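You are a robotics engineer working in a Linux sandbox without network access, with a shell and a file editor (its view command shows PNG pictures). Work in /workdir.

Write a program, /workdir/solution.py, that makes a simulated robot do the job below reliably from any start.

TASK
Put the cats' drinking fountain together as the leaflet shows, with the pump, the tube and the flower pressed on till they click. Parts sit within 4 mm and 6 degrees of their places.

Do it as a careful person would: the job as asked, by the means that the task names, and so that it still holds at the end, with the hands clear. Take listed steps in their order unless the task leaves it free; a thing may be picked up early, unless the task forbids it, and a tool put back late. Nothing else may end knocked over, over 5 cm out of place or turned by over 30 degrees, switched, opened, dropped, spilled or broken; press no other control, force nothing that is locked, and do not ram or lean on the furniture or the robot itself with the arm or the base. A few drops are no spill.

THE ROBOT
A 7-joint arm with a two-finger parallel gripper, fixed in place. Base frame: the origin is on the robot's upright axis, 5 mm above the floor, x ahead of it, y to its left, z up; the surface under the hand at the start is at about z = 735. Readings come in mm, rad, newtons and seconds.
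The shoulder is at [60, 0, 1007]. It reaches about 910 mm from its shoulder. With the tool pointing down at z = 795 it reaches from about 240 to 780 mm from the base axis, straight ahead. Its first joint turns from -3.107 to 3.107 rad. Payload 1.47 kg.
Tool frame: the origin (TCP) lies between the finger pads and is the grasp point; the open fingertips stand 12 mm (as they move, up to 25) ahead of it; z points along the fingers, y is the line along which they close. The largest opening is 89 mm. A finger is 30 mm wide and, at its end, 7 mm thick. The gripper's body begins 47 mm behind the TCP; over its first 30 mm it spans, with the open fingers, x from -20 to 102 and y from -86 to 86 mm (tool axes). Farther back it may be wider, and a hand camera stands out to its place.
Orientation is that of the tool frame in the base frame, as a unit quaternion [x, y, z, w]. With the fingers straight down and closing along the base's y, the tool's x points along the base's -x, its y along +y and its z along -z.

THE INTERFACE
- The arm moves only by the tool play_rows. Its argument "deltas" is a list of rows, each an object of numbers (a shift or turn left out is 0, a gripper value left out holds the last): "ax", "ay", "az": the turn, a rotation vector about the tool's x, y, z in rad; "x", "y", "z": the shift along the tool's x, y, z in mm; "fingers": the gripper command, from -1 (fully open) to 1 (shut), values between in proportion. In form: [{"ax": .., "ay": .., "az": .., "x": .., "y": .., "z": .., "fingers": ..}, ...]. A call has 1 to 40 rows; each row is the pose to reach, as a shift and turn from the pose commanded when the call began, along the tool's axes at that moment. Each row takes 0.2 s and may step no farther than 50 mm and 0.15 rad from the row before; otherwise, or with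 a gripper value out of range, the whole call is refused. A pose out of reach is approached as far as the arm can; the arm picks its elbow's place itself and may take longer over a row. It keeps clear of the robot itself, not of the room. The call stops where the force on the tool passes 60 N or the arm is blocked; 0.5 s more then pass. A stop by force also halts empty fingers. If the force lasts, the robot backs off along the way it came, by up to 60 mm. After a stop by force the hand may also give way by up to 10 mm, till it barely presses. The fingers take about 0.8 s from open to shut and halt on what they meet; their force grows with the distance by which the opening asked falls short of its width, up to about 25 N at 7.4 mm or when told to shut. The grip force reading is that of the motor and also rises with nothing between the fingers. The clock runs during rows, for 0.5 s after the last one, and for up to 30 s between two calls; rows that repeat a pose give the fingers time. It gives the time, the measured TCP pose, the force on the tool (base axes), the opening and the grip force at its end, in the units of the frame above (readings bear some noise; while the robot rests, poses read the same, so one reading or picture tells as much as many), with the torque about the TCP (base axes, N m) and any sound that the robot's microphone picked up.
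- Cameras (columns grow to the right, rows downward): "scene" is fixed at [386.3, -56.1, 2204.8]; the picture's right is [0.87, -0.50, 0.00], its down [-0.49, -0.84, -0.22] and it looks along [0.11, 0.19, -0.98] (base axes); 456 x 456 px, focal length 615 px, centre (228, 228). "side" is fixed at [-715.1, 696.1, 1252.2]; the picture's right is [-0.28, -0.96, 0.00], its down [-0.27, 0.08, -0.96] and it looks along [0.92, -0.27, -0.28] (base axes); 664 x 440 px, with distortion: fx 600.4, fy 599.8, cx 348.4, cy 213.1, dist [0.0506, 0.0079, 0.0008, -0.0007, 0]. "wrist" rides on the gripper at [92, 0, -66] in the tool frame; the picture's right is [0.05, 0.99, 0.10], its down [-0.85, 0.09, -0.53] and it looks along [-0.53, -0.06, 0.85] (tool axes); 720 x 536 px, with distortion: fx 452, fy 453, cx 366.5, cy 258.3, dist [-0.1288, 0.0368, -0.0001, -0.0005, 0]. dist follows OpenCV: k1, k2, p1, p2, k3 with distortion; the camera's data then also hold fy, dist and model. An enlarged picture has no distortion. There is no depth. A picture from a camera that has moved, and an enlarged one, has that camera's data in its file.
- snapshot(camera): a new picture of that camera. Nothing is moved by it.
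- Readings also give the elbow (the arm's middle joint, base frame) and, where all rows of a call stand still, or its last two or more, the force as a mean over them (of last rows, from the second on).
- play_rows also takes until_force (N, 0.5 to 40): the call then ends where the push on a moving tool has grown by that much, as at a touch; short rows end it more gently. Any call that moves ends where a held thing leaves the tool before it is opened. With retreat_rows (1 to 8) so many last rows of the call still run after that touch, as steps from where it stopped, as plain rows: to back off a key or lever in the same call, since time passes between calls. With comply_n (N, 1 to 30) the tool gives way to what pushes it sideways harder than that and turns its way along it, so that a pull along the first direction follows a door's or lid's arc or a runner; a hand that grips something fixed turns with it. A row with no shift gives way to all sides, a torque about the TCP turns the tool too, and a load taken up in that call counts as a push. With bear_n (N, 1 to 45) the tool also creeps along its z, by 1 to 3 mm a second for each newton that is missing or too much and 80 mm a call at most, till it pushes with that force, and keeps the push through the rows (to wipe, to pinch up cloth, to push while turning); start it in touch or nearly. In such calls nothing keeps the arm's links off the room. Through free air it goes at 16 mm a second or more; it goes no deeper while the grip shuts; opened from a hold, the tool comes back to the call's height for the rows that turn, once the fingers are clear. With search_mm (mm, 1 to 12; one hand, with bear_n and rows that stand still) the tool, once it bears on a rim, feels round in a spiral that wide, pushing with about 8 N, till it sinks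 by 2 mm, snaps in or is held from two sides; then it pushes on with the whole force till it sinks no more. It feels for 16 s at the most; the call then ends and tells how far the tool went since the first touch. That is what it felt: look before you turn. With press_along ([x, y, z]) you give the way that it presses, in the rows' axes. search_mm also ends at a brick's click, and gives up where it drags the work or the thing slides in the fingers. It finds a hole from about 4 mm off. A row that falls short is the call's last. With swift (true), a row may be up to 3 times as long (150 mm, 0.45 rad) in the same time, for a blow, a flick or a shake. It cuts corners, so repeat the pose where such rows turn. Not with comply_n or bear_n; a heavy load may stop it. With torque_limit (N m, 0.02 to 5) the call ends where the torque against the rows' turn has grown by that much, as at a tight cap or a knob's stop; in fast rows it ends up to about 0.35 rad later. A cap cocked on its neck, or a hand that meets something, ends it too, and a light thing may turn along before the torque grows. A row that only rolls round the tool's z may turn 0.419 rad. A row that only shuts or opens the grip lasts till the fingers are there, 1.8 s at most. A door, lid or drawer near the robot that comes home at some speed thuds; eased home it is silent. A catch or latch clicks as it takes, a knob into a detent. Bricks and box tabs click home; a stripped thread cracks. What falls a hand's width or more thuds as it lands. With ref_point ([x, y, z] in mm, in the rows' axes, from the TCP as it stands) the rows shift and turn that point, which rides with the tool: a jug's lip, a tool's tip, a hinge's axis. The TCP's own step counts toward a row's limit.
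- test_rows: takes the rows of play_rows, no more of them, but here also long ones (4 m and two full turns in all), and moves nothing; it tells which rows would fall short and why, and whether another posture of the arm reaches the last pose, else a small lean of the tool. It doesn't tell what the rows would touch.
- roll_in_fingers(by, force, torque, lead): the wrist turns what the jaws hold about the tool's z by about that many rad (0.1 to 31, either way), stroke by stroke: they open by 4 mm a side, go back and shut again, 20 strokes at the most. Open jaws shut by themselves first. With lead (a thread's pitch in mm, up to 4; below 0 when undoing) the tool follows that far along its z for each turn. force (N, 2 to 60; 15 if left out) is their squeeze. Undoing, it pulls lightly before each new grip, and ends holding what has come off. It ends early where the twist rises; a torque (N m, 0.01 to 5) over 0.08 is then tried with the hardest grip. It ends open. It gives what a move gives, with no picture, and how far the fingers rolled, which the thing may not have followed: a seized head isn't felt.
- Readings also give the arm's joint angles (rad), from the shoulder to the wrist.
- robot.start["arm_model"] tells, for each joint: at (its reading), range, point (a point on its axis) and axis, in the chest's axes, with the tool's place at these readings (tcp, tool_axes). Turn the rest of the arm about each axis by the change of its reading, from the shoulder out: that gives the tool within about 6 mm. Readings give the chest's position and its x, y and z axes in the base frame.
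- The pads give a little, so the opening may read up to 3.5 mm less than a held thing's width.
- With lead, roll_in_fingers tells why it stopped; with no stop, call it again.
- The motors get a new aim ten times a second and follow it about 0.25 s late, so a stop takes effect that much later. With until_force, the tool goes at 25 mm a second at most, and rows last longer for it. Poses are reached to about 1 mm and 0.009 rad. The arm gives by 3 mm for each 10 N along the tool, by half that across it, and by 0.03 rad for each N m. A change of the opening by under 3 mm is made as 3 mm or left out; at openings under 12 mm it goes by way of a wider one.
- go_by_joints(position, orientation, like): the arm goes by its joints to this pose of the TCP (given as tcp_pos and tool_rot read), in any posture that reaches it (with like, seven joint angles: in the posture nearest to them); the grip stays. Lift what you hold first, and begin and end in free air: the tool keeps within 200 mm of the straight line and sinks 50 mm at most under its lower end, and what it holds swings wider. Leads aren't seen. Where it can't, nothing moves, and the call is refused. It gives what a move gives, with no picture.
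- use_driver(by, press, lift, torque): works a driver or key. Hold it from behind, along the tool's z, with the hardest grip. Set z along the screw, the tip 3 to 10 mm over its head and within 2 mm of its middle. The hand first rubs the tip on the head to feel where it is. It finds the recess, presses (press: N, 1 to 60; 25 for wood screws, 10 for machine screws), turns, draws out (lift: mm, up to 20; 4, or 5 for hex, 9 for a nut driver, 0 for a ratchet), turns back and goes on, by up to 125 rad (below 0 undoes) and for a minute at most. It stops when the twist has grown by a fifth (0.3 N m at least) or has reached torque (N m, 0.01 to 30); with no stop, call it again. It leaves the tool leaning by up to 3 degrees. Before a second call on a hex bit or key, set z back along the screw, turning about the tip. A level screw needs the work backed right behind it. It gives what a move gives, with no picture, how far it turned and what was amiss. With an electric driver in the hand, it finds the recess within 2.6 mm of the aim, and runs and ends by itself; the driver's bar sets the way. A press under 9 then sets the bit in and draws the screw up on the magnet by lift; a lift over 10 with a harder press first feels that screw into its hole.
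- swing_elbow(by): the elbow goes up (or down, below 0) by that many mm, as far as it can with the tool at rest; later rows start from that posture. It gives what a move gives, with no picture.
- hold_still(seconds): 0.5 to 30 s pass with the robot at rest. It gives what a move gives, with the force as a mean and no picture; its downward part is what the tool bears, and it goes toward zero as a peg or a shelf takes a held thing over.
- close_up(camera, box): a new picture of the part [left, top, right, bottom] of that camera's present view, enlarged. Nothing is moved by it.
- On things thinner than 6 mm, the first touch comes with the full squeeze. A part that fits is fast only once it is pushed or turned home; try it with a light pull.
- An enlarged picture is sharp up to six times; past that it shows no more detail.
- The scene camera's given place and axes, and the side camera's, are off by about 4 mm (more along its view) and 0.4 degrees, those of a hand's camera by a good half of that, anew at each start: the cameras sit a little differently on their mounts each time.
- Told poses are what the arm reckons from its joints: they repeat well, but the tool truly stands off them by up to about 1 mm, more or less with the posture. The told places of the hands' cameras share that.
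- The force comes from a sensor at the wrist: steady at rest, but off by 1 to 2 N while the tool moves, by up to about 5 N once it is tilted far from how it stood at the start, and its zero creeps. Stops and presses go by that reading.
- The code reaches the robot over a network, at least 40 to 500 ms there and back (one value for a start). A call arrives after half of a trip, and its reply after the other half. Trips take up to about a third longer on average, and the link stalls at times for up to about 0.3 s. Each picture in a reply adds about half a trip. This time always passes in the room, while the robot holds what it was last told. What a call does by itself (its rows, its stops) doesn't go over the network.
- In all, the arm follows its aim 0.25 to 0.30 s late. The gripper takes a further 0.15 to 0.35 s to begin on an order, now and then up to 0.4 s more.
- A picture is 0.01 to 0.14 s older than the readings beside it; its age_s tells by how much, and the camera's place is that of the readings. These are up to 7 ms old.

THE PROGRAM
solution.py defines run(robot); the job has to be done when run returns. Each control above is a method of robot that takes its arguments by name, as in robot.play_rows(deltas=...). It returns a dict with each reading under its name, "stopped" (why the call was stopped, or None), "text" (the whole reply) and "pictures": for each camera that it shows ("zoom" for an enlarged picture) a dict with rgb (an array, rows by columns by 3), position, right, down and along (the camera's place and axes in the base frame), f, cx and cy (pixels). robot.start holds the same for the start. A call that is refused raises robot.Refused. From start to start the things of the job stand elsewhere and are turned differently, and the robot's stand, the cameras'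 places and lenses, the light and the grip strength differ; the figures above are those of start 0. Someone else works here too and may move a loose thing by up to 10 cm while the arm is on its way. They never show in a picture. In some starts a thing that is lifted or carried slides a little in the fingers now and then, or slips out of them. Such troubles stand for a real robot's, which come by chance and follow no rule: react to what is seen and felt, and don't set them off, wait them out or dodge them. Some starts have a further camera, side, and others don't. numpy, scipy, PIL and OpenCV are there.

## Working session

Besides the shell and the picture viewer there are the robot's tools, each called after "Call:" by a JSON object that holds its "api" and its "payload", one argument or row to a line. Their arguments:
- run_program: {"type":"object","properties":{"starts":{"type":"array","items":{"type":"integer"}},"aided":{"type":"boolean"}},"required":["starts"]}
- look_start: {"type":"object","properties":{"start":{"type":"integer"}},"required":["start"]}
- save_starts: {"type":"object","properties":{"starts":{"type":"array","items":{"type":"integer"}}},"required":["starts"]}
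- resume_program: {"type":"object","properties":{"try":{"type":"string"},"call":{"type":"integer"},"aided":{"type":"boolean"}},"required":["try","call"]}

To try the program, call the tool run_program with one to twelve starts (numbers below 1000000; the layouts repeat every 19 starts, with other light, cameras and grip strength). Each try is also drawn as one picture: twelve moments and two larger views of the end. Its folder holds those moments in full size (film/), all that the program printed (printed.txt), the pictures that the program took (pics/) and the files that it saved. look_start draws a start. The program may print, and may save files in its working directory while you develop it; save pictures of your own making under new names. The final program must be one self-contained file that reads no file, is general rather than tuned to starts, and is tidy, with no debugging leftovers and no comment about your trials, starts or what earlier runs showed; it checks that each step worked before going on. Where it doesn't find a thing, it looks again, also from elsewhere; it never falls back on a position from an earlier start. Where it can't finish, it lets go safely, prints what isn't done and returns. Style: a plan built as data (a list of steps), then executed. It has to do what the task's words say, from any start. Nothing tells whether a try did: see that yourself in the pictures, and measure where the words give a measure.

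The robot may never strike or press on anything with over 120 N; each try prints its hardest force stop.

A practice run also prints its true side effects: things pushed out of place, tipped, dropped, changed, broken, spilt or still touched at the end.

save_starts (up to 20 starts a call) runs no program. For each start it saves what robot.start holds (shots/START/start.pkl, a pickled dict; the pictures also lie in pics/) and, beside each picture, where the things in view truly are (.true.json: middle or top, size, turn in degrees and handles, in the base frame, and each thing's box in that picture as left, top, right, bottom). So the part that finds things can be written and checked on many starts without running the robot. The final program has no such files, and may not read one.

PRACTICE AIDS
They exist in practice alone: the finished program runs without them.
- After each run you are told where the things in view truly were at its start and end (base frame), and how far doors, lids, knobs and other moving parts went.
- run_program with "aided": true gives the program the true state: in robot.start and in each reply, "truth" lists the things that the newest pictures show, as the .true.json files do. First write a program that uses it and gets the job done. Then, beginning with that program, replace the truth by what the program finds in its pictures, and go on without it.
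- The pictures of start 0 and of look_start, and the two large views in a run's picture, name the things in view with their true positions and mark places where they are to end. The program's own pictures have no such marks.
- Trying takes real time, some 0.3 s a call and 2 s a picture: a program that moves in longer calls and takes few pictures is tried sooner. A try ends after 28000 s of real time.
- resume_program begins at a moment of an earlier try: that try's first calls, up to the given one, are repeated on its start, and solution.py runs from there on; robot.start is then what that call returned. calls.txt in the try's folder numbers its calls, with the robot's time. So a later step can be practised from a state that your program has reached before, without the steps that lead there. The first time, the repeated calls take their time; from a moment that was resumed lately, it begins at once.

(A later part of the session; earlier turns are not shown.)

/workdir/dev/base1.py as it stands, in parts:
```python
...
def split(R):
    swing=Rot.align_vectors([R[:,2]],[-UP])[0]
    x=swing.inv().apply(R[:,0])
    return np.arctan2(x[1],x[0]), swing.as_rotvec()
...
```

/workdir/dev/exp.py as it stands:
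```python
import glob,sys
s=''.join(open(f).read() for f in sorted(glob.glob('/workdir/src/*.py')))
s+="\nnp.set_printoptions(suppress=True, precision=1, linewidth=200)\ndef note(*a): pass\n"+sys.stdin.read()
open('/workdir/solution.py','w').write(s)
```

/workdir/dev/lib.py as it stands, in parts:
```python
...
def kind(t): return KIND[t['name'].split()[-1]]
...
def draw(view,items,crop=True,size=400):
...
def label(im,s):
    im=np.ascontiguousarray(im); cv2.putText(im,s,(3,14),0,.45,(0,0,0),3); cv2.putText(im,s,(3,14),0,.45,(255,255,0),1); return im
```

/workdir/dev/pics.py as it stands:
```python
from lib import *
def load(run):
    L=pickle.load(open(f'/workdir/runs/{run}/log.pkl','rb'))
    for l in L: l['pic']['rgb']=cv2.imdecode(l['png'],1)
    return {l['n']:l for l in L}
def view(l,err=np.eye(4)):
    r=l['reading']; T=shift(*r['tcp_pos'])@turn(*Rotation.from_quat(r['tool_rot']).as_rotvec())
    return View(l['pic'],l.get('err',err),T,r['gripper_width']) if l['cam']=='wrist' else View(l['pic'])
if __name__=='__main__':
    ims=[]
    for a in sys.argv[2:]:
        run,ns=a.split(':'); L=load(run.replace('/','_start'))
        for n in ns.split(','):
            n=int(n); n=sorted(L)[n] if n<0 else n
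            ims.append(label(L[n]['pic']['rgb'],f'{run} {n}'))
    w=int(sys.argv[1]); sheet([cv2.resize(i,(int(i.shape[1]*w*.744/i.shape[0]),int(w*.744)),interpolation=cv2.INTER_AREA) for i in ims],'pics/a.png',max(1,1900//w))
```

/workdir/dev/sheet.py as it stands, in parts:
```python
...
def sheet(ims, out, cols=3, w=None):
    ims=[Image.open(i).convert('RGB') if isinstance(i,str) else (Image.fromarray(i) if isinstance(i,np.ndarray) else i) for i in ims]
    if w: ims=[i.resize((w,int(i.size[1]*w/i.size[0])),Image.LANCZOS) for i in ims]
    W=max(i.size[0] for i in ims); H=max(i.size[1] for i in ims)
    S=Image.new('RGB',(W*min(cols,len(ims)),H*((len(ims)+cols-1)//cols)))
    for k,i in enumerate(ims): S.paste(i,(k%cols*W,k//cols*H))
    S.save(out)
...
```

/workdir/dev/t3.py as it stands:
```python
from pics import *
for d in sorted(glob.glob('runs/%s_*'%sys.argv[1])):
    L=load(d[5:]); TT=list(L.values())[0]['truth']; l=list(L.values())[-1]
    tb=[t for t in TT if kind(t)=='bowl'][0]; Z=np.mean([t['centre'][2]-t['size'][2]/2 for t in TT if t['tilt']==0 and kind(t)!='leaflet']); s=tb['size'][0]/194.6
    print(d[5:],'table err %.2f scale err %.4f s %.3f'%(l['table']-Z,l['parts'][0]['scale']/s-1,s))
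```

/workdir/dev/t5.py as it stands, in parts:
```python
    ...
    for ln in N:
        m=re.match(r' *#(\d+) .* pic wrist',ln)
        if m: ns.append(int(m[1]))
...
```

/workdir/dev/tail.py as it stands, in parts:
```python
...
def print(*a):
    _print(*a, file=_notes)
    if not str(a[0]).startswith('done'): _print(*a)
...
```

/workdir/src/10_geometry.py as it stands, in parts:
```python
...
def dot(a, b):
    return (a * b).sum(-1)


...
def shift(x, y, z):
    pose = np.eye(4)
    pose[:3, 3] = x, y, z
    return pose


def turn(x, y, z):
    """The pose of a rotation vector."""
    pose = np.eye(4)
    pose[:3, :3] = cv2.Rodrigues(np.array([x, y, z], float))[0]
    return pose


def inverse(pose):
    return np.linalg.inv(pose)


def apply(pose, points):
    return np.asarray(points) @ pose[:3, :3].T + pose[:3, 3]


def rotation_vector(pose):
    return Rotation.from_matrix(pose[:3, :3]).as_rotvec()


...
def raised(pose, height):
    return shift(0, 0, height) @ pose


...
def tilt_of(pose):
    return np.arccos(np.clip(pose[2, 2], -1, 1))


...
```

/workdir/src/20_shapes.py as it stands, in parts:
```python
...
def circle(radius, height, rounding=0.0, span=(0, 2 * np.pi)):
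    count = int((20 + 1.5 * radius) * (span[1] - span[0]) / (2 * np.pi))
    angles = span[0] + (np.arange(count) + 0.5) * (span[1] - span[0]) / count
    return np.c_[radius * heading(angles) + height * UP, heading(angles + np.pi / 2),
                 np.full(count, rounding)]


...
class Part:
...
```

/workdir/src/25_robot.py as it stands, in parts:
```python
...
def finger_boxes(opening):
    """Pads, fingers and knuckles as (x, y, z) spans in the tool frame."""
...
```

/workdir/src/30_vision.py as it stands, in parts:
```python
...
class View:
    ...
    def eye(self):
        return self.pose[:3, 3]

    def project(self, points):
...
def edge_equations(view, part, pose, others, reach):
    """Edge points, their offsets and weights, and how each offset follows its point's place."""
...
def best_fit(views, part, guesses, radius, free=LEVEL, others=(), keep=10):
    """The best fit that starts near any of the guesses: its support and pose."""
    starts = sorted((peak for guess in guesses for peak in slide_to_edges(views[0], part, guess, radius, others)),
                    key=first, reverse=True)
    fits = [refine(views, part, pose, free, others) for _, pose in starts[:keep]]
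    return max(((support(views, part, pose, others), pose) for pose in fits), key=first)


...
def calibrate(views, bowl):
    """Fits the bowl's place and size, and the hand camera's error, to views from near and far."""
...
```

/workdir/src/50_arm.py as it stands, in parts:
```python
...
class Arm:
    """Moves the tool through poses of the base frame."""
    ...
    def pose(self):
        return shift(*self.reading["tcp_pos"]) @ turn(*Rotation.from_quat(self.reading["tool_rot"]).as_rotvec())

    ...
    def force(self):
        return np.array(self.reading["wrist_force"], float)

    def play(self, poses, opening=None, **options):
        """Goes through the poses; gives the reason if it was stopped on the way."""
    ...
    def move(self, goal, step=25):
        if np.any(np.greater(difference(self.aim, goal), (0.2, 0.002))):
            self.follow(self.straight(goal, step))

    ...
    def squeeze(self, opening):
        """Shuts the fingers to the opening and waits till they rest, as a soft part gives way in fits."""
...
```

```bash
cd /workdir && n(){ grep -v "ELBOW\|spot\|press \[" runs/018_start$1/notes.txt | grep -A$3 -m1 "$2" | cut -c1-140; echo; }; n 3 "gripped sponge" 16; n 7 "gripped sponge" 14 | grep -v pic; n 11 "gripped pump" 32 | grep -v pic; n 11 "locate tube" 14| grep -v pic;  n 5 "locate dish" 30 | grep -v "pic\|confirm"; python3 dev/pics.py 470 018/15:-1 018/11:-2,-1
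```

```text
    gripped sponge 45.2 53.84 9.6 165.1 [529.9  49.8 760.1]
    #87 t168.6 pic wrist
    in hand 0.92 0.48 [-1.   0.3  1.5] [ 0.01 -0.01  0.01]
    #90 t172.2 pic wrist
    in hand 0.89 0.89 [ 0.66  0.18 -0.52] [0.   0.01 0.01]
    guide pump 0.71 [0.01 0.07 0.  ] [0. 0. 0.]
    #93 t174.9 pic wrist
    in hand 0.89 0.93 [ 0.19  0.1  -0.03] [-0.    0.    0.01]
    lowered sponge [0. 0. 0.] False [ 0.8  0.6 -1.2] [-1.   0.   5.1] 1
    #100 t192.6 pic wrist
    #102 t198.0 pic wrist
    inspect sponge 0.38 [-3.6 -2.1  0.3] 0.06
trouble: the sponge does not sit right
    #104 t201.7 pic wrist
    locate sponge 0.42 [629.7 210.2 759. ] 1.57
    #106 t208.9 pic scene
    #108 t219.9 pic wrist

    gripped sponge 53.2 61.54 6.8 173.1 [543.2 176.9 775.6]
    in hand 0.97 0.45 [-0.8  0.1  2.1] [ 0.   -0.01 -0.02]
    in hand 0.97 0.73 [-0.34  0.16 -0.02] [-0.    0.01 -0.01]
    guide pump 0.83 [-0.55 -0.1   0.  ] [0. 0. 0.]
    in hand 0.9 0.82 [ 0.56  0.07 -0.09] [-0.    0.   -0.01]
    lowered sponge [0. 0. 0.] True [ 0.2 -0.3 22. ] [-0.1  0.1 -0.3] 1
    inspect sponge 0.39 [-2.9  0.6 -0.1] 0.04
trouble: the sponge does not sit right
    locate sponge 0.44 [624.5 304.4 778.5] 1.57

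    gripped pump 45.6 46.54 23.1 101.6 [104.8 619.8 769.7]
    in hand 0.97 0.43 [ 1.  -0.4 -2.8] [ 0.   -0.02 -0.  ]
    in hand 0.96 0.68 [0.38 0.37 0.29] [-0.  0. -0.]
    guide bowl 0.77 [0.24 0.61 0.  ] [0. 0. 0.]
    in hand 0.93 0.59 [-0.88 -0.22  0.19] [ 0. -0.  0.]
    lowered pump [0. 0. 0.] True [-0.6 -0.4  4. ] [ 0.2 -0.4  0.3] 0
    lowered pump [1.3 0.  0. ] True [0.9 0.5 6.7] [-0.5 -0.3 -0.5] 0
    lowered pump [0.7 1.1 0. ] True [1.  1.1 7.1] [ 0.3 -0.3 -0.1] 0
    lowered pump [-0.6  1.1  0. ] True [-0.2  0.9  6.4] [ 0.1 -0.7 -0.3] 0
    lowered pump [-1.3  0.   0. ] True [-1.  -0.   6.1] [ 0.5 -0.3 -0.5] 0
    lowered pump [-0.7 -1.1  0. ] True [-0.6 -0.4  4.3] [0.5 0.1 0.3] 0
    lowered pump [ 0.7 -1.1  0. ] True [-0.2 -0.5  4.3] [-0.2  0.2  0.3] 0
    lowered pump [2.6 0.  0. ] True [ 2.5 -0.8  7.5] [-1.   0.5 -0.6] 0
    lowered pump [2.3 1.3 0. ] True [2.7 2.2 8.3] [0.3 0.1 0.2] 0
    lowered pump [1.3 2.3 0. ] True [1.  1.7 7.6] [-0.1 -0.6 -0.6] 0
    lowered pump [0.  2.6 0. ] True [0.4 2.9 8.3] [0.3 0.1 0. ] 0
    lowered pump [-1.3  2.3  0. ] True [-1.5  2.1  7.9] [ 0.4 -0.7 -0.4] 0
    lowered pump [-2.3  1.3  0. ] True [-1.4  0.5  6.3] [ 0.7 -0.4 -0.1] 0
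    lowered pump [-2.6  0.   0. ] True [-1.4  0.2  6.5] [ 1.8  0.2 -0.2] 0
    lowered pump [-2.3 -1.3  0. ] True [-1.  -1.1  5.7] [ 3.5  2.  -1.1] 0
    lowered pump [-1.3 -2.3  0. ] True [-1.6 -1.7  6. ] [ 2.7  1.4 -1.7] 0
    lowered pump [-0.  -2.6  0. ] True [-0.8 -1.6  4. ] [1.  3.2 0.5] 0
    lowered pump [ 1.3 -2.3  0. ] True [ 1.  -2.9  7.4] [-0.9  1.7  0.9] 0
    lowered pump [ 2.3 -1.3  0. ] True [ 0.4 -1.3  6.1] [-1.5  1.4  0.4] 0
trouble: the pump did not sink into its seat
    in hand 0.96 0.5 [ 0.6 -0.   4.7] [ 0. -0.  0.]
    locate pump 0.89 [ 98.4 565.1 730.9] 0.0
    grip pump 0.92 [-0.   0.  38.3] lean 0.0 0.0

    locate tube 0.83 [158.5 744.  744.3] 1.62
rearranging tube
    confirm tube 0.85 [-0.05  0.16  0.  ]
    confirm tube 0.72 [-0.31 -0.63  0.  ]
    gripped tube 18.9 19.04 22.4 438.3 [138.7 683.9 759.8]
    in hand 0.82 0.45 [ 1.1 -0.1 -3.9] [-0.    0.01 -0.  ]
trouble: the tube cannot be placed as it is held
trouble: the tube cannot be placed as it is held
trouble: the tube cannot be placed as it is held
trouble: the tube cannot be placed as it is held
END seated 3 heard snap peak 29 N cpu 34

    locate dish 0.92 [874.9 233.9 732.1] 0.0
rearranging dish
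    locate dish 0.87 [808.2 194.3 732.1] 0.0
    grip dish 1.9 [-7.  -1.9 42.4] lean 0.4 0.4
    gripped dish 31.2 30.08 27.9 656.9 [806.2 191.7 770.2]
    in hand 0.28 0.1 [-11.8  -1.8  -8.8] [-0.  -0.3 -0. ]
trouble: the dish does not sit in the fingers as it did
#318 t663.0 STOP stopped in row 1: the held thing left the tool; the commanded pose is now the measured one [806.1, 192.1, 864.6] 18.1
trouble: the part slipped out of the fingers
    locate dish 0.87 [808.1 196.5 732.1] 0.0
    grip dish 1.9 [-7.  -1.9 42.4] lean 0.4 0.4
    gripped dish 30.8 30.08 27.9 701.5 [800.5 194.6 774.2]
#337 t703.5 STOP stopped in row 6: the held thing left the tool; the commanded pose is now the measured one [800.6, 194.4, 794.3] 17.7
trouble: the part slipped out of the fingers
    locate dish 0.88 [807.5 196.4 732.1] 0.0
    grip dish 1.9 [-7.  -1.9 42.4] lean 0.4 0.4
```

```bash
cd /workdir && grep -B3 "dish does not sit" runs/018_start5/notes.txt | grep pic; grep -h "calibrated" runs/018*/notes.txt | cut -c1-100; python3 dev/t3.py 018; python3 dev/pics.py 470 018/15:-1 018/11:-3 018/3:93,100 018/5:317 018/7:$(grep -B1 -m1 "inspect sponge" runs/018_start7/notes.txt | grep -o "#[0-9]*" | tr -d '#'); grep -h -B0 "gripped\|left the" runs/01[458]*/notes.txt | grep -B1 "left the" | grep -v "^--" | sed 's/the held thing.*measured one//' | tail -8
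```

```text
    #317 t660.9 pic wrist
    calibrated 745.76 1.06 [-3.2 -1.9  1.5] [0.89 0.7  0.8  0.49 0.74 0.9  0.89]
    calibrated 732.02 1.07 [-3.3  1.   0.1] [0.95 0.89 0.89 0.87 0.91 0.78 0.91]
    calibrated 730.94 1.06 [-1.6  0.9  1.3] [0.81 0.51 0.58 0.27 0.89 0.79 0.93]
    calibrated 747.22 1.03 [-0.9 -1.   1.7] [0.55 0.42 0.85 0.53 0.53 0.8  0.82]
    calibrated 732.04 0.93 [-1.6 -1.4 -3.3] [0.96 0.67 0.59 0.69 0.9  0.91 0.92]
    calibrated 734.1 1.02 [-0.4 -1.6 -4.2] [0.89 0.64 0.57 0.62 0.8  0.94 0.84]
    calibrated 732.06 0.97 [-3.   0.9  0.5] [0.94 0.87 0.85 0.87 0.89 0.75 0.88]
    calibrated 747.76 1.06 [-1.8 -2.5  0.3] [0.85 0.8  0.92 0.97 0.8  0.79 0.87]
    calibrated 746.76 0.93 [ 0.6 -2.2 -0.1] [0.98 0.69 0.76 0.58 0.88 0.87 0.79]
    calibrated 743.62 0.96 [-1.5 -0.2 -1.4] [0.98 0.68 0.75 0.74 0.88 0.92 0.88]
018_start1 table err -0.49 scale err 0.0026 s 1.059
018_start10 table err 0.15 scale err -0.0042 s 1.074
018_start11 table err -0.37 scale err 0.0140 s 1.043
018_start15 table err -1.15 scale err 0.0015 s 1.028
018_start3 table err -0.02 scale err -0.0020 s 0.930
018_start4 table err 0.48 scale err -0.0060 s 1.028
018_start5 table err -0.19 scale err -0.0011 s 0.971
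018_start7 table err -0.11 scale err -0.0073 s 1.069
018_start8 table err -0.43 scale err -0.0023 s 0.930
018_start9 table err -0.00 scale err -0.0074 s 0.971
#103 t201.0 STOP stopped in row 1:  [530.4, 49.7, 765.2] 49.3
#89 t195.7 STOP stopped in row 2:  [524.4, 490.3, 783.5] 49.2
#211 t453.3 STOP stopped in row 6:  [534.6, 487.6, 850.0] 16.1
#45 t92.3 STOP stopped in row 6:  [316.7, 406.0, 860.5] 32.8
#130 t262.6 STOP stopped in row 5:  [509.9, 399.5, 857.7] 4.4
#318 t663.0 STOP stopped in row 1:  [806.1, 192.1, 864.6] 18.1
    gripped dish 30.8 30.08 27.9 701.5 [800.5 194.6 774.2]
#337 t703.5 STOP stopped in row 6:  [800.6, 194.4, 794.3] 17.7
```

View /workdir/pics/a.png

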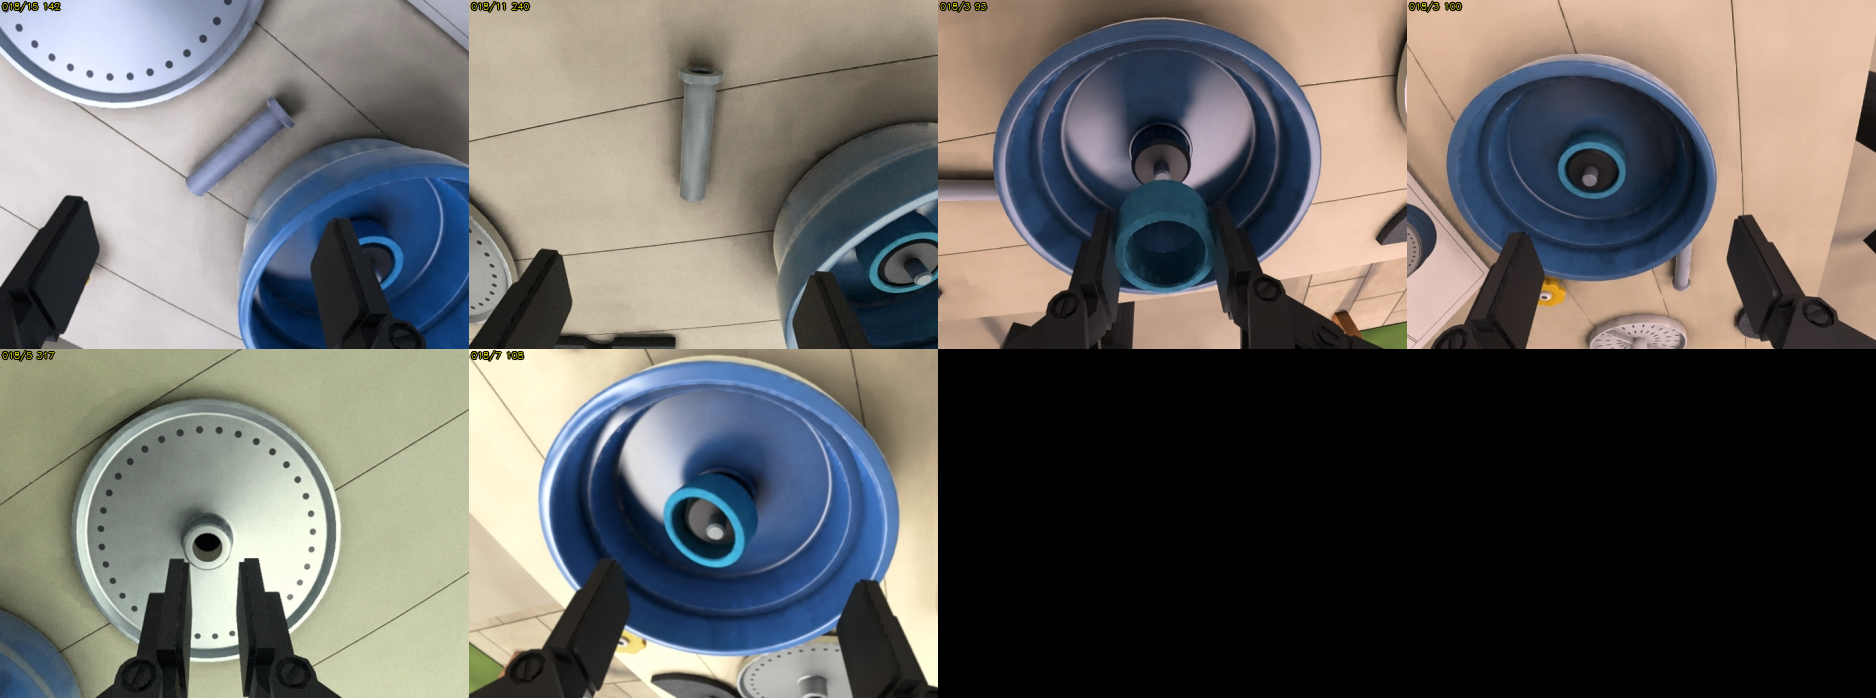

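```bash
cd /workdir && cat dev/t3.py; cat > dev/t6.py <<'E'
from pics import *
ims=[]
for run in sys.argv[1:]:
    L=load(run); K=sorted(L); sc=[k for k in K if L[k]['cam']=='scene'][1]; l=L[sc]; b=Part('bowl',l['parts'][0]['pose'],l['parts'][0]['scale'])
    for k in [k for k in K if k<sc][-7:][:4]:
        v=view(L[k]); v.pose=v.told@l['err']; ims.append(label(draw(v,[(b,b.pose,())],size=475),f'{run} {k}'))
sheet(ims,'pics/a.png',4)
E
python3 dev/t6.py 018_start11 018_start15
```

```text
from pics import *
for d in sorted(glob.glob('runs/%s_*'%sys.argv[1])):
    L=load(d[5:]); TT=list(L.values())[0]['truth']; l=list(L.values())[-1]
    tb=[t for t in TT if kind(t)=='bowl'][0]; Z=np.mean([t['centre'][2]-t['size'][2]/2 for t in TT if t['tilt']==0 and kind(t)!='leaflet']); s=tb['size'][0]/194.6
    print(d[5:],'table err %.2f scale err %.4f s %.3f'%(l['table']-Z,l['parts'][0]['scale']/s-1,s))
```

View /workdir/pics/a.png

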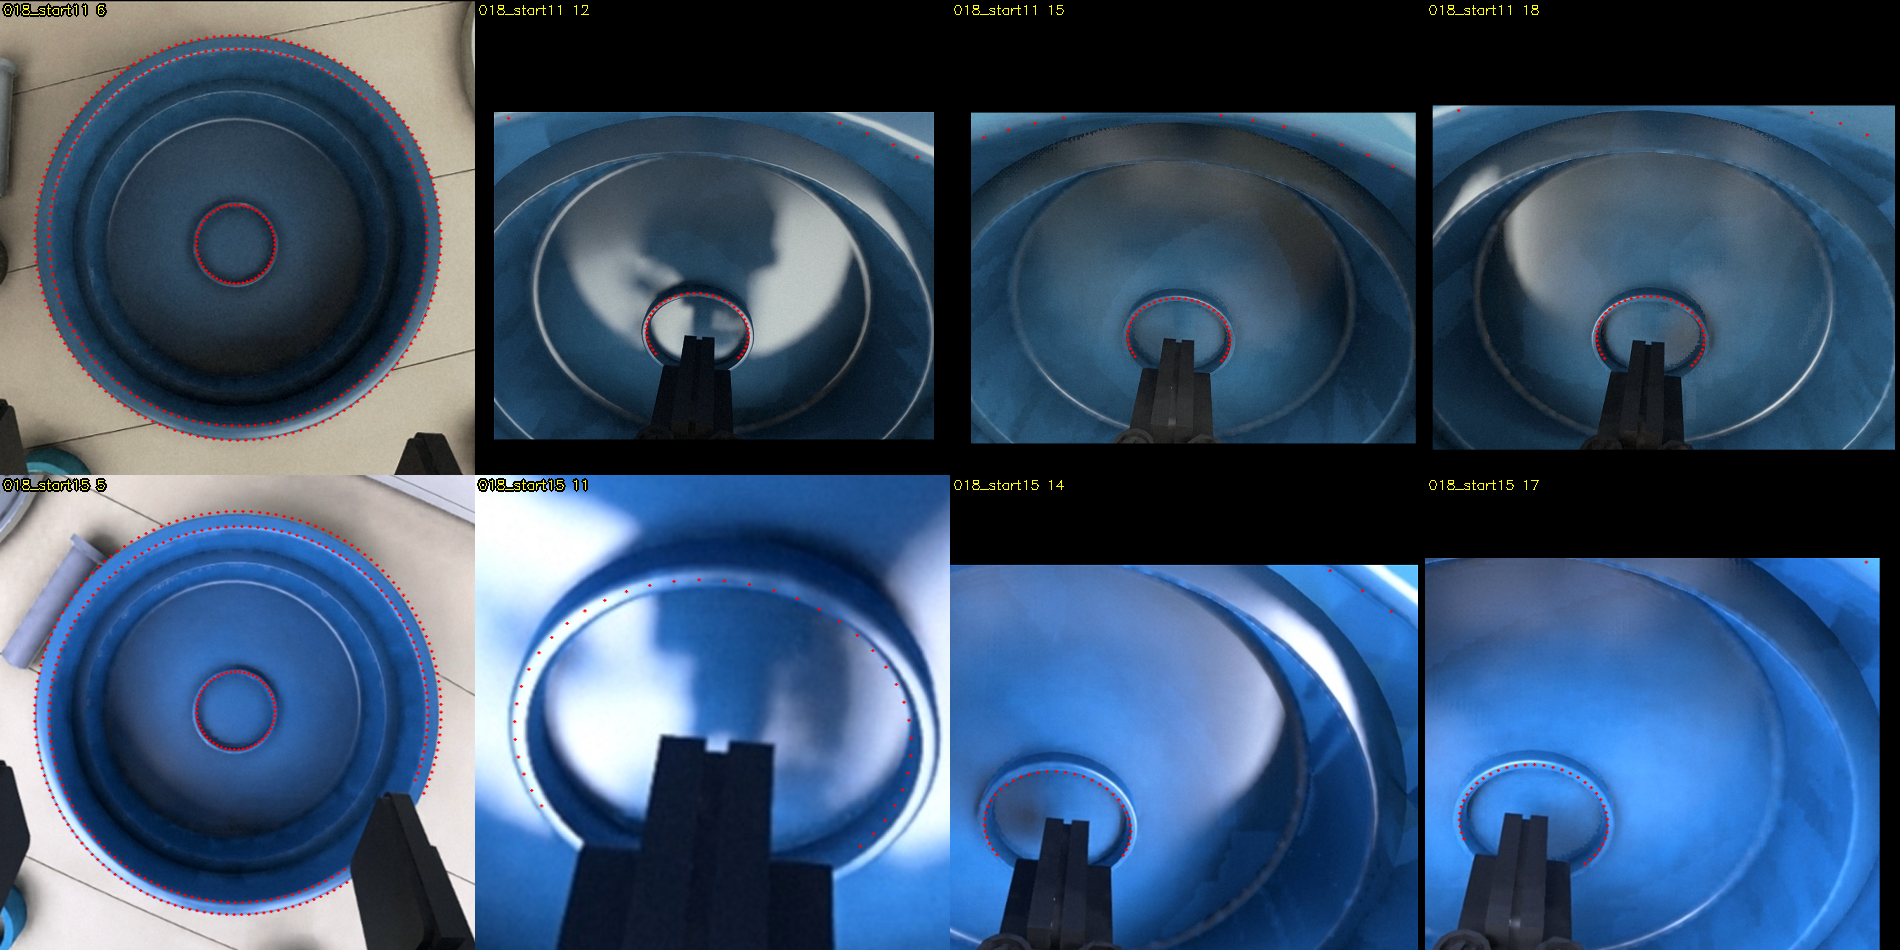

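```bash
cd /workdir && cat > dev/cal.py <<'E'
from pics import *
import re
from multiprocessing import Pool
def gather(d):
    L=load(d[5:]); K=sorted(L); N=open(d+'/notes.txt').read().split('\n'); ns=[]; G=[]; cur=None
    last=L[K[-1]]; s=last['parts'][0]['scale']
    def V(n):
        v=view(L[n]); v.pose=v.told@last['err']; return v
    for ln in N:
        m=re.match(r' *#(\d+) .* pic wrist',ln)
        if m: ns.append(int(m[1]))
        w=ln.split()
        if w[:1]==['calibrated']:
            l=L[[k for k in K if k>ns[-1]][0]]; G.append((Part('bowl',l['parts'][0]['pose'],s),[V(n) for n in [ns[-7]]+ns[-3:]]))
        if w[:1]==['gripped'] and w[1]!='tube':
            l=L[ns[-1]]; T=view(l).tool
            p=min([Part(p['kind'],p['pose'],s) for p in l['parts'] if p['kind']==w[1] and p['pose'] is not None],key=lambda p:np.linalg.norm(p.place-T[:3,3]))
            if tilt_of(p.pose)<.01: G.append((p,[V(n) for n in ns[-3:]]))
    tb=[t for t in L[K[0]]['truth'] if kind(t)=='bowl'][0]
    return G,last['err'],s,tb['size'][0]/194.6
def solve(G,err,s):
    tot=np.r_[s,err[:3,3],rotation_vector(err)]; n=7+3*len(G)
    for reach in (5,4,3,3,2.5,2.5,2.5,2.5):
        sp=np.r_[1,[2.5]*3,[.004]*3,[10,10,.1]*len(G)]; M=np.diag(1/sp**2); b=np.zeros(n); b[1:7]=-tot[1:]/sp[1:7]**2
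        for i,(p,Vs) in enumerate(G):
            for v in Vs:
                pts,o,w,sl=edge_equations(v,p,p.pose,(),reach); A=v.pose[:3,:3]; J=np.zeros((len(o),n))
                J[:,:7]=np.c_[dot(sl,pts-p.pose[:3,3])/p.scale,-sl@A,-np.cross(pts-v.eye,sl)@A]; J[:,7+3*i:10+3*i]=np.c_[sl[:,:2],np.cross(pts-p.pose[:3,3],sl)[:,2]]
                w=w*min(1,120/max(len(w),1)); M+=.1*J.T*w@J; b+=.1*J.T@(w*o)
        x=np.linalg.solve(M,b); tot+=x[:7]; err=shift(*tot[1:4])@turn(*tot[4:])
        for i,(p,Vs) in enumerate(G):
            p.pose=shift(*x[7+3*i:9+3*i],0)@p.pose@turn(0,0,x[9+3*i]); p.scale=tot[0]
            for v in Vs: v.pose=v.told@err
    return err,tot[0]
def tiperr(v,a,b):
    C=inverse(v.tool)@v.told; D=C@a@inverse(b)@inverse(C); P=np.array([[0,0,20.],[0,0,140]]); return (apply(D,P)-P).ravel()
def one(d):
    G,e0,s0,st=gather(d); e,s=solve(G,e0,s0)
    print(d[5:],len(G),'scale old %.4f new %.4f'%(s0/st-1,s/st-1),'old-new at tip, far',tiperr(G[0][1][0],e0,e).round(1),e[:3,3],rotation_vector(e)*1000)
    return d,(e,s,st,len(G))
if __name__=='__main__':
    cv2.setNumThreads(1)
    R=dict(Pool(4).map(one,sorted(glob.glob('runs/01[458]_*')))); pickle.dump(R,open('dev/cal.pkl','wb'))
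    ims=[]
    for d in ('runs/018_start1','runs/018_start8','runs/018_start9'):
        v=gather(d)[0][1][1][0]; v.pose=v.told@R[d][0]; k=3
        im=cv2.resize((255*(v.rgb/255)**.5).astype(np.uint8),None,fx=k,fy=k,interpolation=cv2.INTER_CUBIC)
        for sp in finger_boxes(v.opening)[:2]:
            for c in np.stack(np.meshgrid(*sp),-1).reshape(-1,3): cv2.circle(im,tuple(np.int32((v.project(apply(v.tool,c))+.5)*k)),3,(255,0,0),-1)
        for sgn in (-1,1):
            c=(v.project(apply(v.tool,np.array([5,48*sgn,-5.])))*k).astype(int); ims.append(cv2.getRectSubPix(im,(470,470),(float(c[0]),float(c[1]))))
    sheet(ims[:4],'pics/a.png',4)
E
nproc; OMP_NUM_THREADS=1 python3 dev/cal.py
```

```text
2
015_start10 5 scale old -0.0041 new -0.0018 old-new at tip, far [-0.2 -0.1  0.7 -0.3 -0.   0.7] [-3.    1.11 -0.62] [-1.54 -3.03 -0.42]
015_start15 3 scale old 0.0029 new 0.0036 old-new at tip, far [-0.2  0.4  0.1 -0.1  0.1  0.1] [-1.88 -1.68  0.38] [ 1.57  3.88 -0.74]
018_start1 8 scale old 0.0026 new 0.0008 old-new at tip, far [-0.2  0.2 -0.4  0.1 -0.1 -0.4] [-3.43 -2.65  1.78] [-0.73  1.    4.04]
018_start10 8 scale old -0.0042 new 0.0008 old-new at tip, far [-0.8  0.   1.3 -0.6  0.1  1.3] [-3.2   0.67 -1.39] [-3.85 -2.57 -0.55]
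015_start2 8 scale old -0.0028 new -0.0023 old-new at tip, far [0.1 0.1 0.3 0.  0.1 0.3] [-3.05  0.09 -1.66] [-1.28  0.97 -0.5 ]
015_start3 8 scale old -0.0041 new 0.0008 old-new at tip, far [-0.7  0.1  1.3 -0.6  0.   1.3] [-1.73 -1.32 -4.1 ] [0.41 0.86 1.35]
018_start3 3 scale old -0.0020 new 0.0003 old-new at tip, far [-0.1  0.   0.7 -0.3 -0.   0.7] [-1.67 -0.93 -4.01] [2.67 0.62 0.06]
018_start4 8 scale old -0.0060 new -0.0003 old-new at tip, far [-0.7 -0.1  1.7 -0.8 -0.   1.7] [-0.08 -1.22 -6.01] [-0.99 -1.32 -0.5 ]
015_start6 8 scale old -0.0044 new -0.0005 old-new at tip, far [-0.2 -0.2  1.2 -0.4 -0.   1.2] [ 0.37  2.18 -3.46] [ 3.57 -1.64 -1.17]
015_start8 8 scale old -0.0028 new 0.0009 old-new at tip, far [-0.8  0.2  0.9 -0.4 -0.1  0.9] [ 0.47 -2.6  -1.24] [0.23 1.11 1.53]
018_start5 10 scale old -0.0011 new 0.0015 old-new at tip, far [-0.3 -0.1  0.8 -0.3  0.   0.8] [-2.78  1.1  -0.26] [-2.18 -3.34 -0.48]
018_start7 3 scale old -0.0073 new -0.0009 old-new at tip, far [-0.9  0.1  1.7 -1.   0.   1.7] [-2.31 -2.03 -1.62] [ 2.37 -0.09 -0.36]
014_start0 9 scale old -0.0046 new -0.0032 old-new at tip, far [-0.2  0.1  0.5 -0.3 -0.   0.5] [-1.42 -1.11 -0.33] [-1.    1.01 -1.27]
015_start1 5 scale old 0.0051 new 0.0016 old-new at tip, far [ 0.5  0.3 -0.8  0.5  0.  -0.8] [-3.66 -2.71  1.78] [-0.78  2.18  2.94]
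018_start11 4 scale old 0.0140 new 0.0001 old-new at tip, far [ 1.1  0.4 -3.7  1.3  0.1 -3.7] [-1.95 -0.09  5.16] [1.53 0.72 1.88]
018_start15 4 scale old 0.0015 new 0.0030 old-new at tip, far [-0.6  0.6  0.4 -0.3  0.2  0.4] [-2.06 -1.66  0.96] [ 0.95  5.56 -0.54]
018_start8 8 scale old -0.0023 new 0.0014 old-new at tip, far [-0.8  0.3  0.9 -0.4 -0.   0.9] [ 0.03 -2.65 -1.2 ] [0.04 2.47 0.79]
018_start9 9 scale old -0.0074 new -0.0012 old-new at tip, far [-0.5  0.1  1.6 -0.7 -0.   1.6] [-1.78  0.36 -3.08] [1.58 3.47 1.46]
```

View /workdir/pics/a.png

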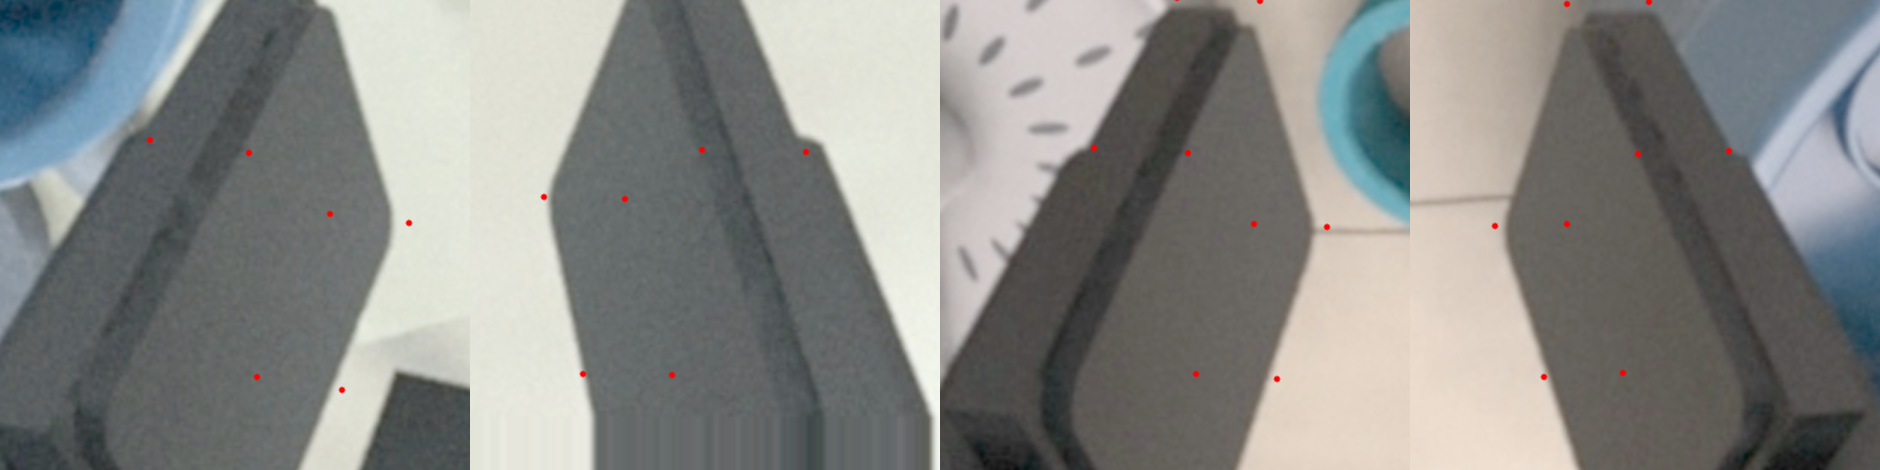

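```bash
cd /workdir && cat > dev/cal2.py <<'E'
from cal import *
R=pickle.load(open('dev/cal.pkl','rb'))
for d,(e,s,st,n) in R.items():
    if n<8 and '11' not in d: continue
    G,e0,s0,_=gather(d); out=[]; ee,ss=np.eye(4),s0
    b=G[0][0]
    for v in G[0][1]: v.pose=v.told
    ee=calibrate(G[0][1],b); ss=b.scale; out+=['%.4f'%(ss/st-1),tiperr(G[0][1][0],ee,e).round(1),'|']
    for k in (2,3):
        for p,Vs in G[k-1:k]:
            p.scale=ss
            for v in Vs: v.pose=v.told@ee
            p.pose=best_fit(Vs[-1:],p,[p.pose],5)[1]
        ee,ss=solve(G[:k],ee,ss); out+=['%.4f'%(ss/st-1),tiperr(G[0][1][0],ee,e).round(1)[:5],'|']
    print(d[5:],*out)
E
python3 dev/cal2.py
```

```text
014_start0 -0.0065 [-0.7  0.1  0.9 -0.6 -0.   0.9] | -0.0061 [-0.8 -0.2  0.8 -0.5 -0.1] | -0.0043 [-0.5  0.   0.3 -0.3 -0. ] |
015_start2 -0.0088 [-0.8  0.2  2.  -0.7  0.   2. ] | -0.0039 [-0.3  0.1  0.6 -0.1  0.1] | -0.0030 [-0.1  0.   0.3 -0.   0.1] |
015_start3 -0.0143 [-2.   0.3  4.1 -1.9  0.1  4.1] | -0.0039 [-0.8 -0.3  1.3 -0.6 -0. ] | -0.0018 [-0.4 -0.1  0.7 -0.3  0. ] |
015_start6 -0.0094 [-0.5 -0.3  2.7 -0.9 -0.1  2.7] | -0.0024 [-0.   0.   0.7 -0.2 -0. ] | -0.0008 [-0.1 -0.   0.1 -0.   0. ] |
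015_start8 -0.0027 [-0.4  0.1  1.  -0.4 -0.1  1. ] | 0.0018 [ 0.1  0.  -0.2  0.2 -0.1] | 0.0017 [ 0.  -0.1 -0.2  0.2 -0.1] |
018_start1 0.0063 [ 0.4  0.3 -1.3  0.6 -0.1 -1.3] | 0.0024 [-0.1  0.2 -0.4  0.1 -0.1] | 0.0001 [-0.5  0.3  0.3 -0.1 -0.1] |
018_start10 -0.0053 [-1.   0.   1.6 -0.7  0.1  1.6] | -0.0018 [-0.5  0.   0.7 -0.3  0.1] | -0.0005 [-0.3 -0.   0.3 -0.1  0. ] |
018_start11 0.0106 [ 1.1  0.3 -2.8  1.1  0.  -2.8] | 0.0025 [ 0.1 -0.  -0.7  0.2 -0.1] | 0.0004 [-0.1  0.1 -0.1 -0.  -0. ] |
018_start4 -0.0154 [-2.2  0.1  4.2 -2.2  0.2  4.2] | -0.0017 [-0.4 -0.2  0.4 -0.2 -0. ] | -0.0013 [-0.3 -0.3  0.3 -0.2 -0.1] |
018_start5 -0.0027 [-0.7 -0.1  1.1 -0.6  0.   1.1] | -0.0019 [-0.7 -0.2  0.9 -0.5 -0. ] | -0.0012 [-0.4 -0.1  0.7 -0.4  0. ] |
018_start8 -0.0037 [-0.6  0.3  1.4 -0.5  0.   1.4] | 0.0020 [-0.   0.3 -0.2  0.2  0. ] | 0.0013 [-0.2 -0.  -0.1  0.1 -0. ] |
018_start9 -0.0128 [-1.1  0.5  3.1 -1.4  0.1  3.1] | -0.0039 [-0.2  0.3  0.6 -0.2  0.1] | -0.0018 [ 0.1  0.4 -0.   0.   0.1] |
```

```bash
cd /workdir && grep -B3 -m1 "lowered sponge" runs/018_start7/notes.txt | grep pic; python3 dev/exp.py <<'E'
def run(robot):
    arm=Arm(robot); o=[]
    def tr():
        r=robot.snapshot(camera='wrist'); t=[t for t in r['truth'] if 'sleeve' in t['name']][0]; return np.array(t['centre']),t['tilt']
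    def rd(): return '%.1f/%.1f'%(arm.reading['gripper_width'],arm.reading['finger_force'])
    seat=raised(arm.aim,775.6+14.9-arm.aim[2,3])
    for sq in (11,7,4):
        arm.move(raised(seat,27),10); o=[]
        try:
            arm.squeeze(61.5-sq); o.append(rd())
            for z in np.arange(24,5,-3):
                arm.play([raised(seat,z)]*2); o.append('%.0f:%.1fN'%((arm.pose-seat)[2,3],arm.force[2]))
                if arm.force[2]>14: break
        except Slipped: o.append('SLIP')
        print(sq,*o,*tr())
E
```

```text
    #100 t184.8 pic wrist
```

Call:
{"api": "resume_program", "payload": {
  "try": "018_start7",
  "call": 101,
  "aided": true
}}

```text
start 7: the program ran to its end; ended at 216 s after 30 calls; force stops 0; side effects: wf sleeve is still touched; picture: runs/019_start7/film.png
truly, at the start (base frame, mm): fountain bowl middle [640.0, 315.0, 790.0], turned -41.0 degrees; sponge sleeve middle [543.0, 177.0, 761.0], turned 61.0 degrees; filter basket middle [421.0, 610.0, 763.0], turned -177.0 degrees; charcoal filter middle [317.0, 404.0, 762.0], turned 147.0 degrees; charcoal filter middle [751.0, -25.0, 762.0], turned -31.0 degrees; drinking dish middle [858.0, 98.0, 765.0], turned 52.0 degrees; fountain pump middle [445.0, 251.0, 771.0], turned 144.0 degrees; riser tube middle [492.0, 423.0, 759.0], turned -65.0 degrees; flower spout middle [598.0, 105.0, 762.0], turned 0.0 degrees
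truly, at the end (base frame, mm): fountain bowl middle [640.0, 315.0, 790.0], turned -41.0 degrees; sponge sleeve middle [639.0, 316.0, 785.0], turned 129.0 degrees; filter basket middle [421.0, 610.0, 763.0], turned -177.0 degrees; charcoal filter middle [317.0, 404.0, 762.0], turned 147.0 degrees; charcoal filter middle [751.0, -25.0, 762.0], turned -31.0 degrees; drinking dish middle [858.0, 98.0, 765.0], turned 52.0 degrees; fountain pump middle [640.0, 315.0, 780.0], turned 143.0 degrees; riser tube middle [492.0, 423.0, 759.0], turned -65.0 degrees; flower spout middle [598.0, 105.0, 762.0], turned 0.0 degrees; leaflet middle [840.0, 488.0, 880.0], turned -47.0 degrees
11 53.2/6.4 24:-0.1N 24:3.8N 19:1.0N 15:-0.5N 12:-0.6N 8:-0.5N 7:-0.2N [639. 316. 785.] 1
7 61.2/17.1 25:-0.4N 21:-0.3N 18:-0.4N 15:-0.4N 12:-0.5N 9:-0.4N 6:-0.6N [639. 316. 785.] 1
4 61.2/9.3 24:-0.4N 21:-0.3N 18:-0.6N 15:-0.3N 12:-0.1N 9:-0.6N 6:-0.5N [639. 316. 785.] 1
```

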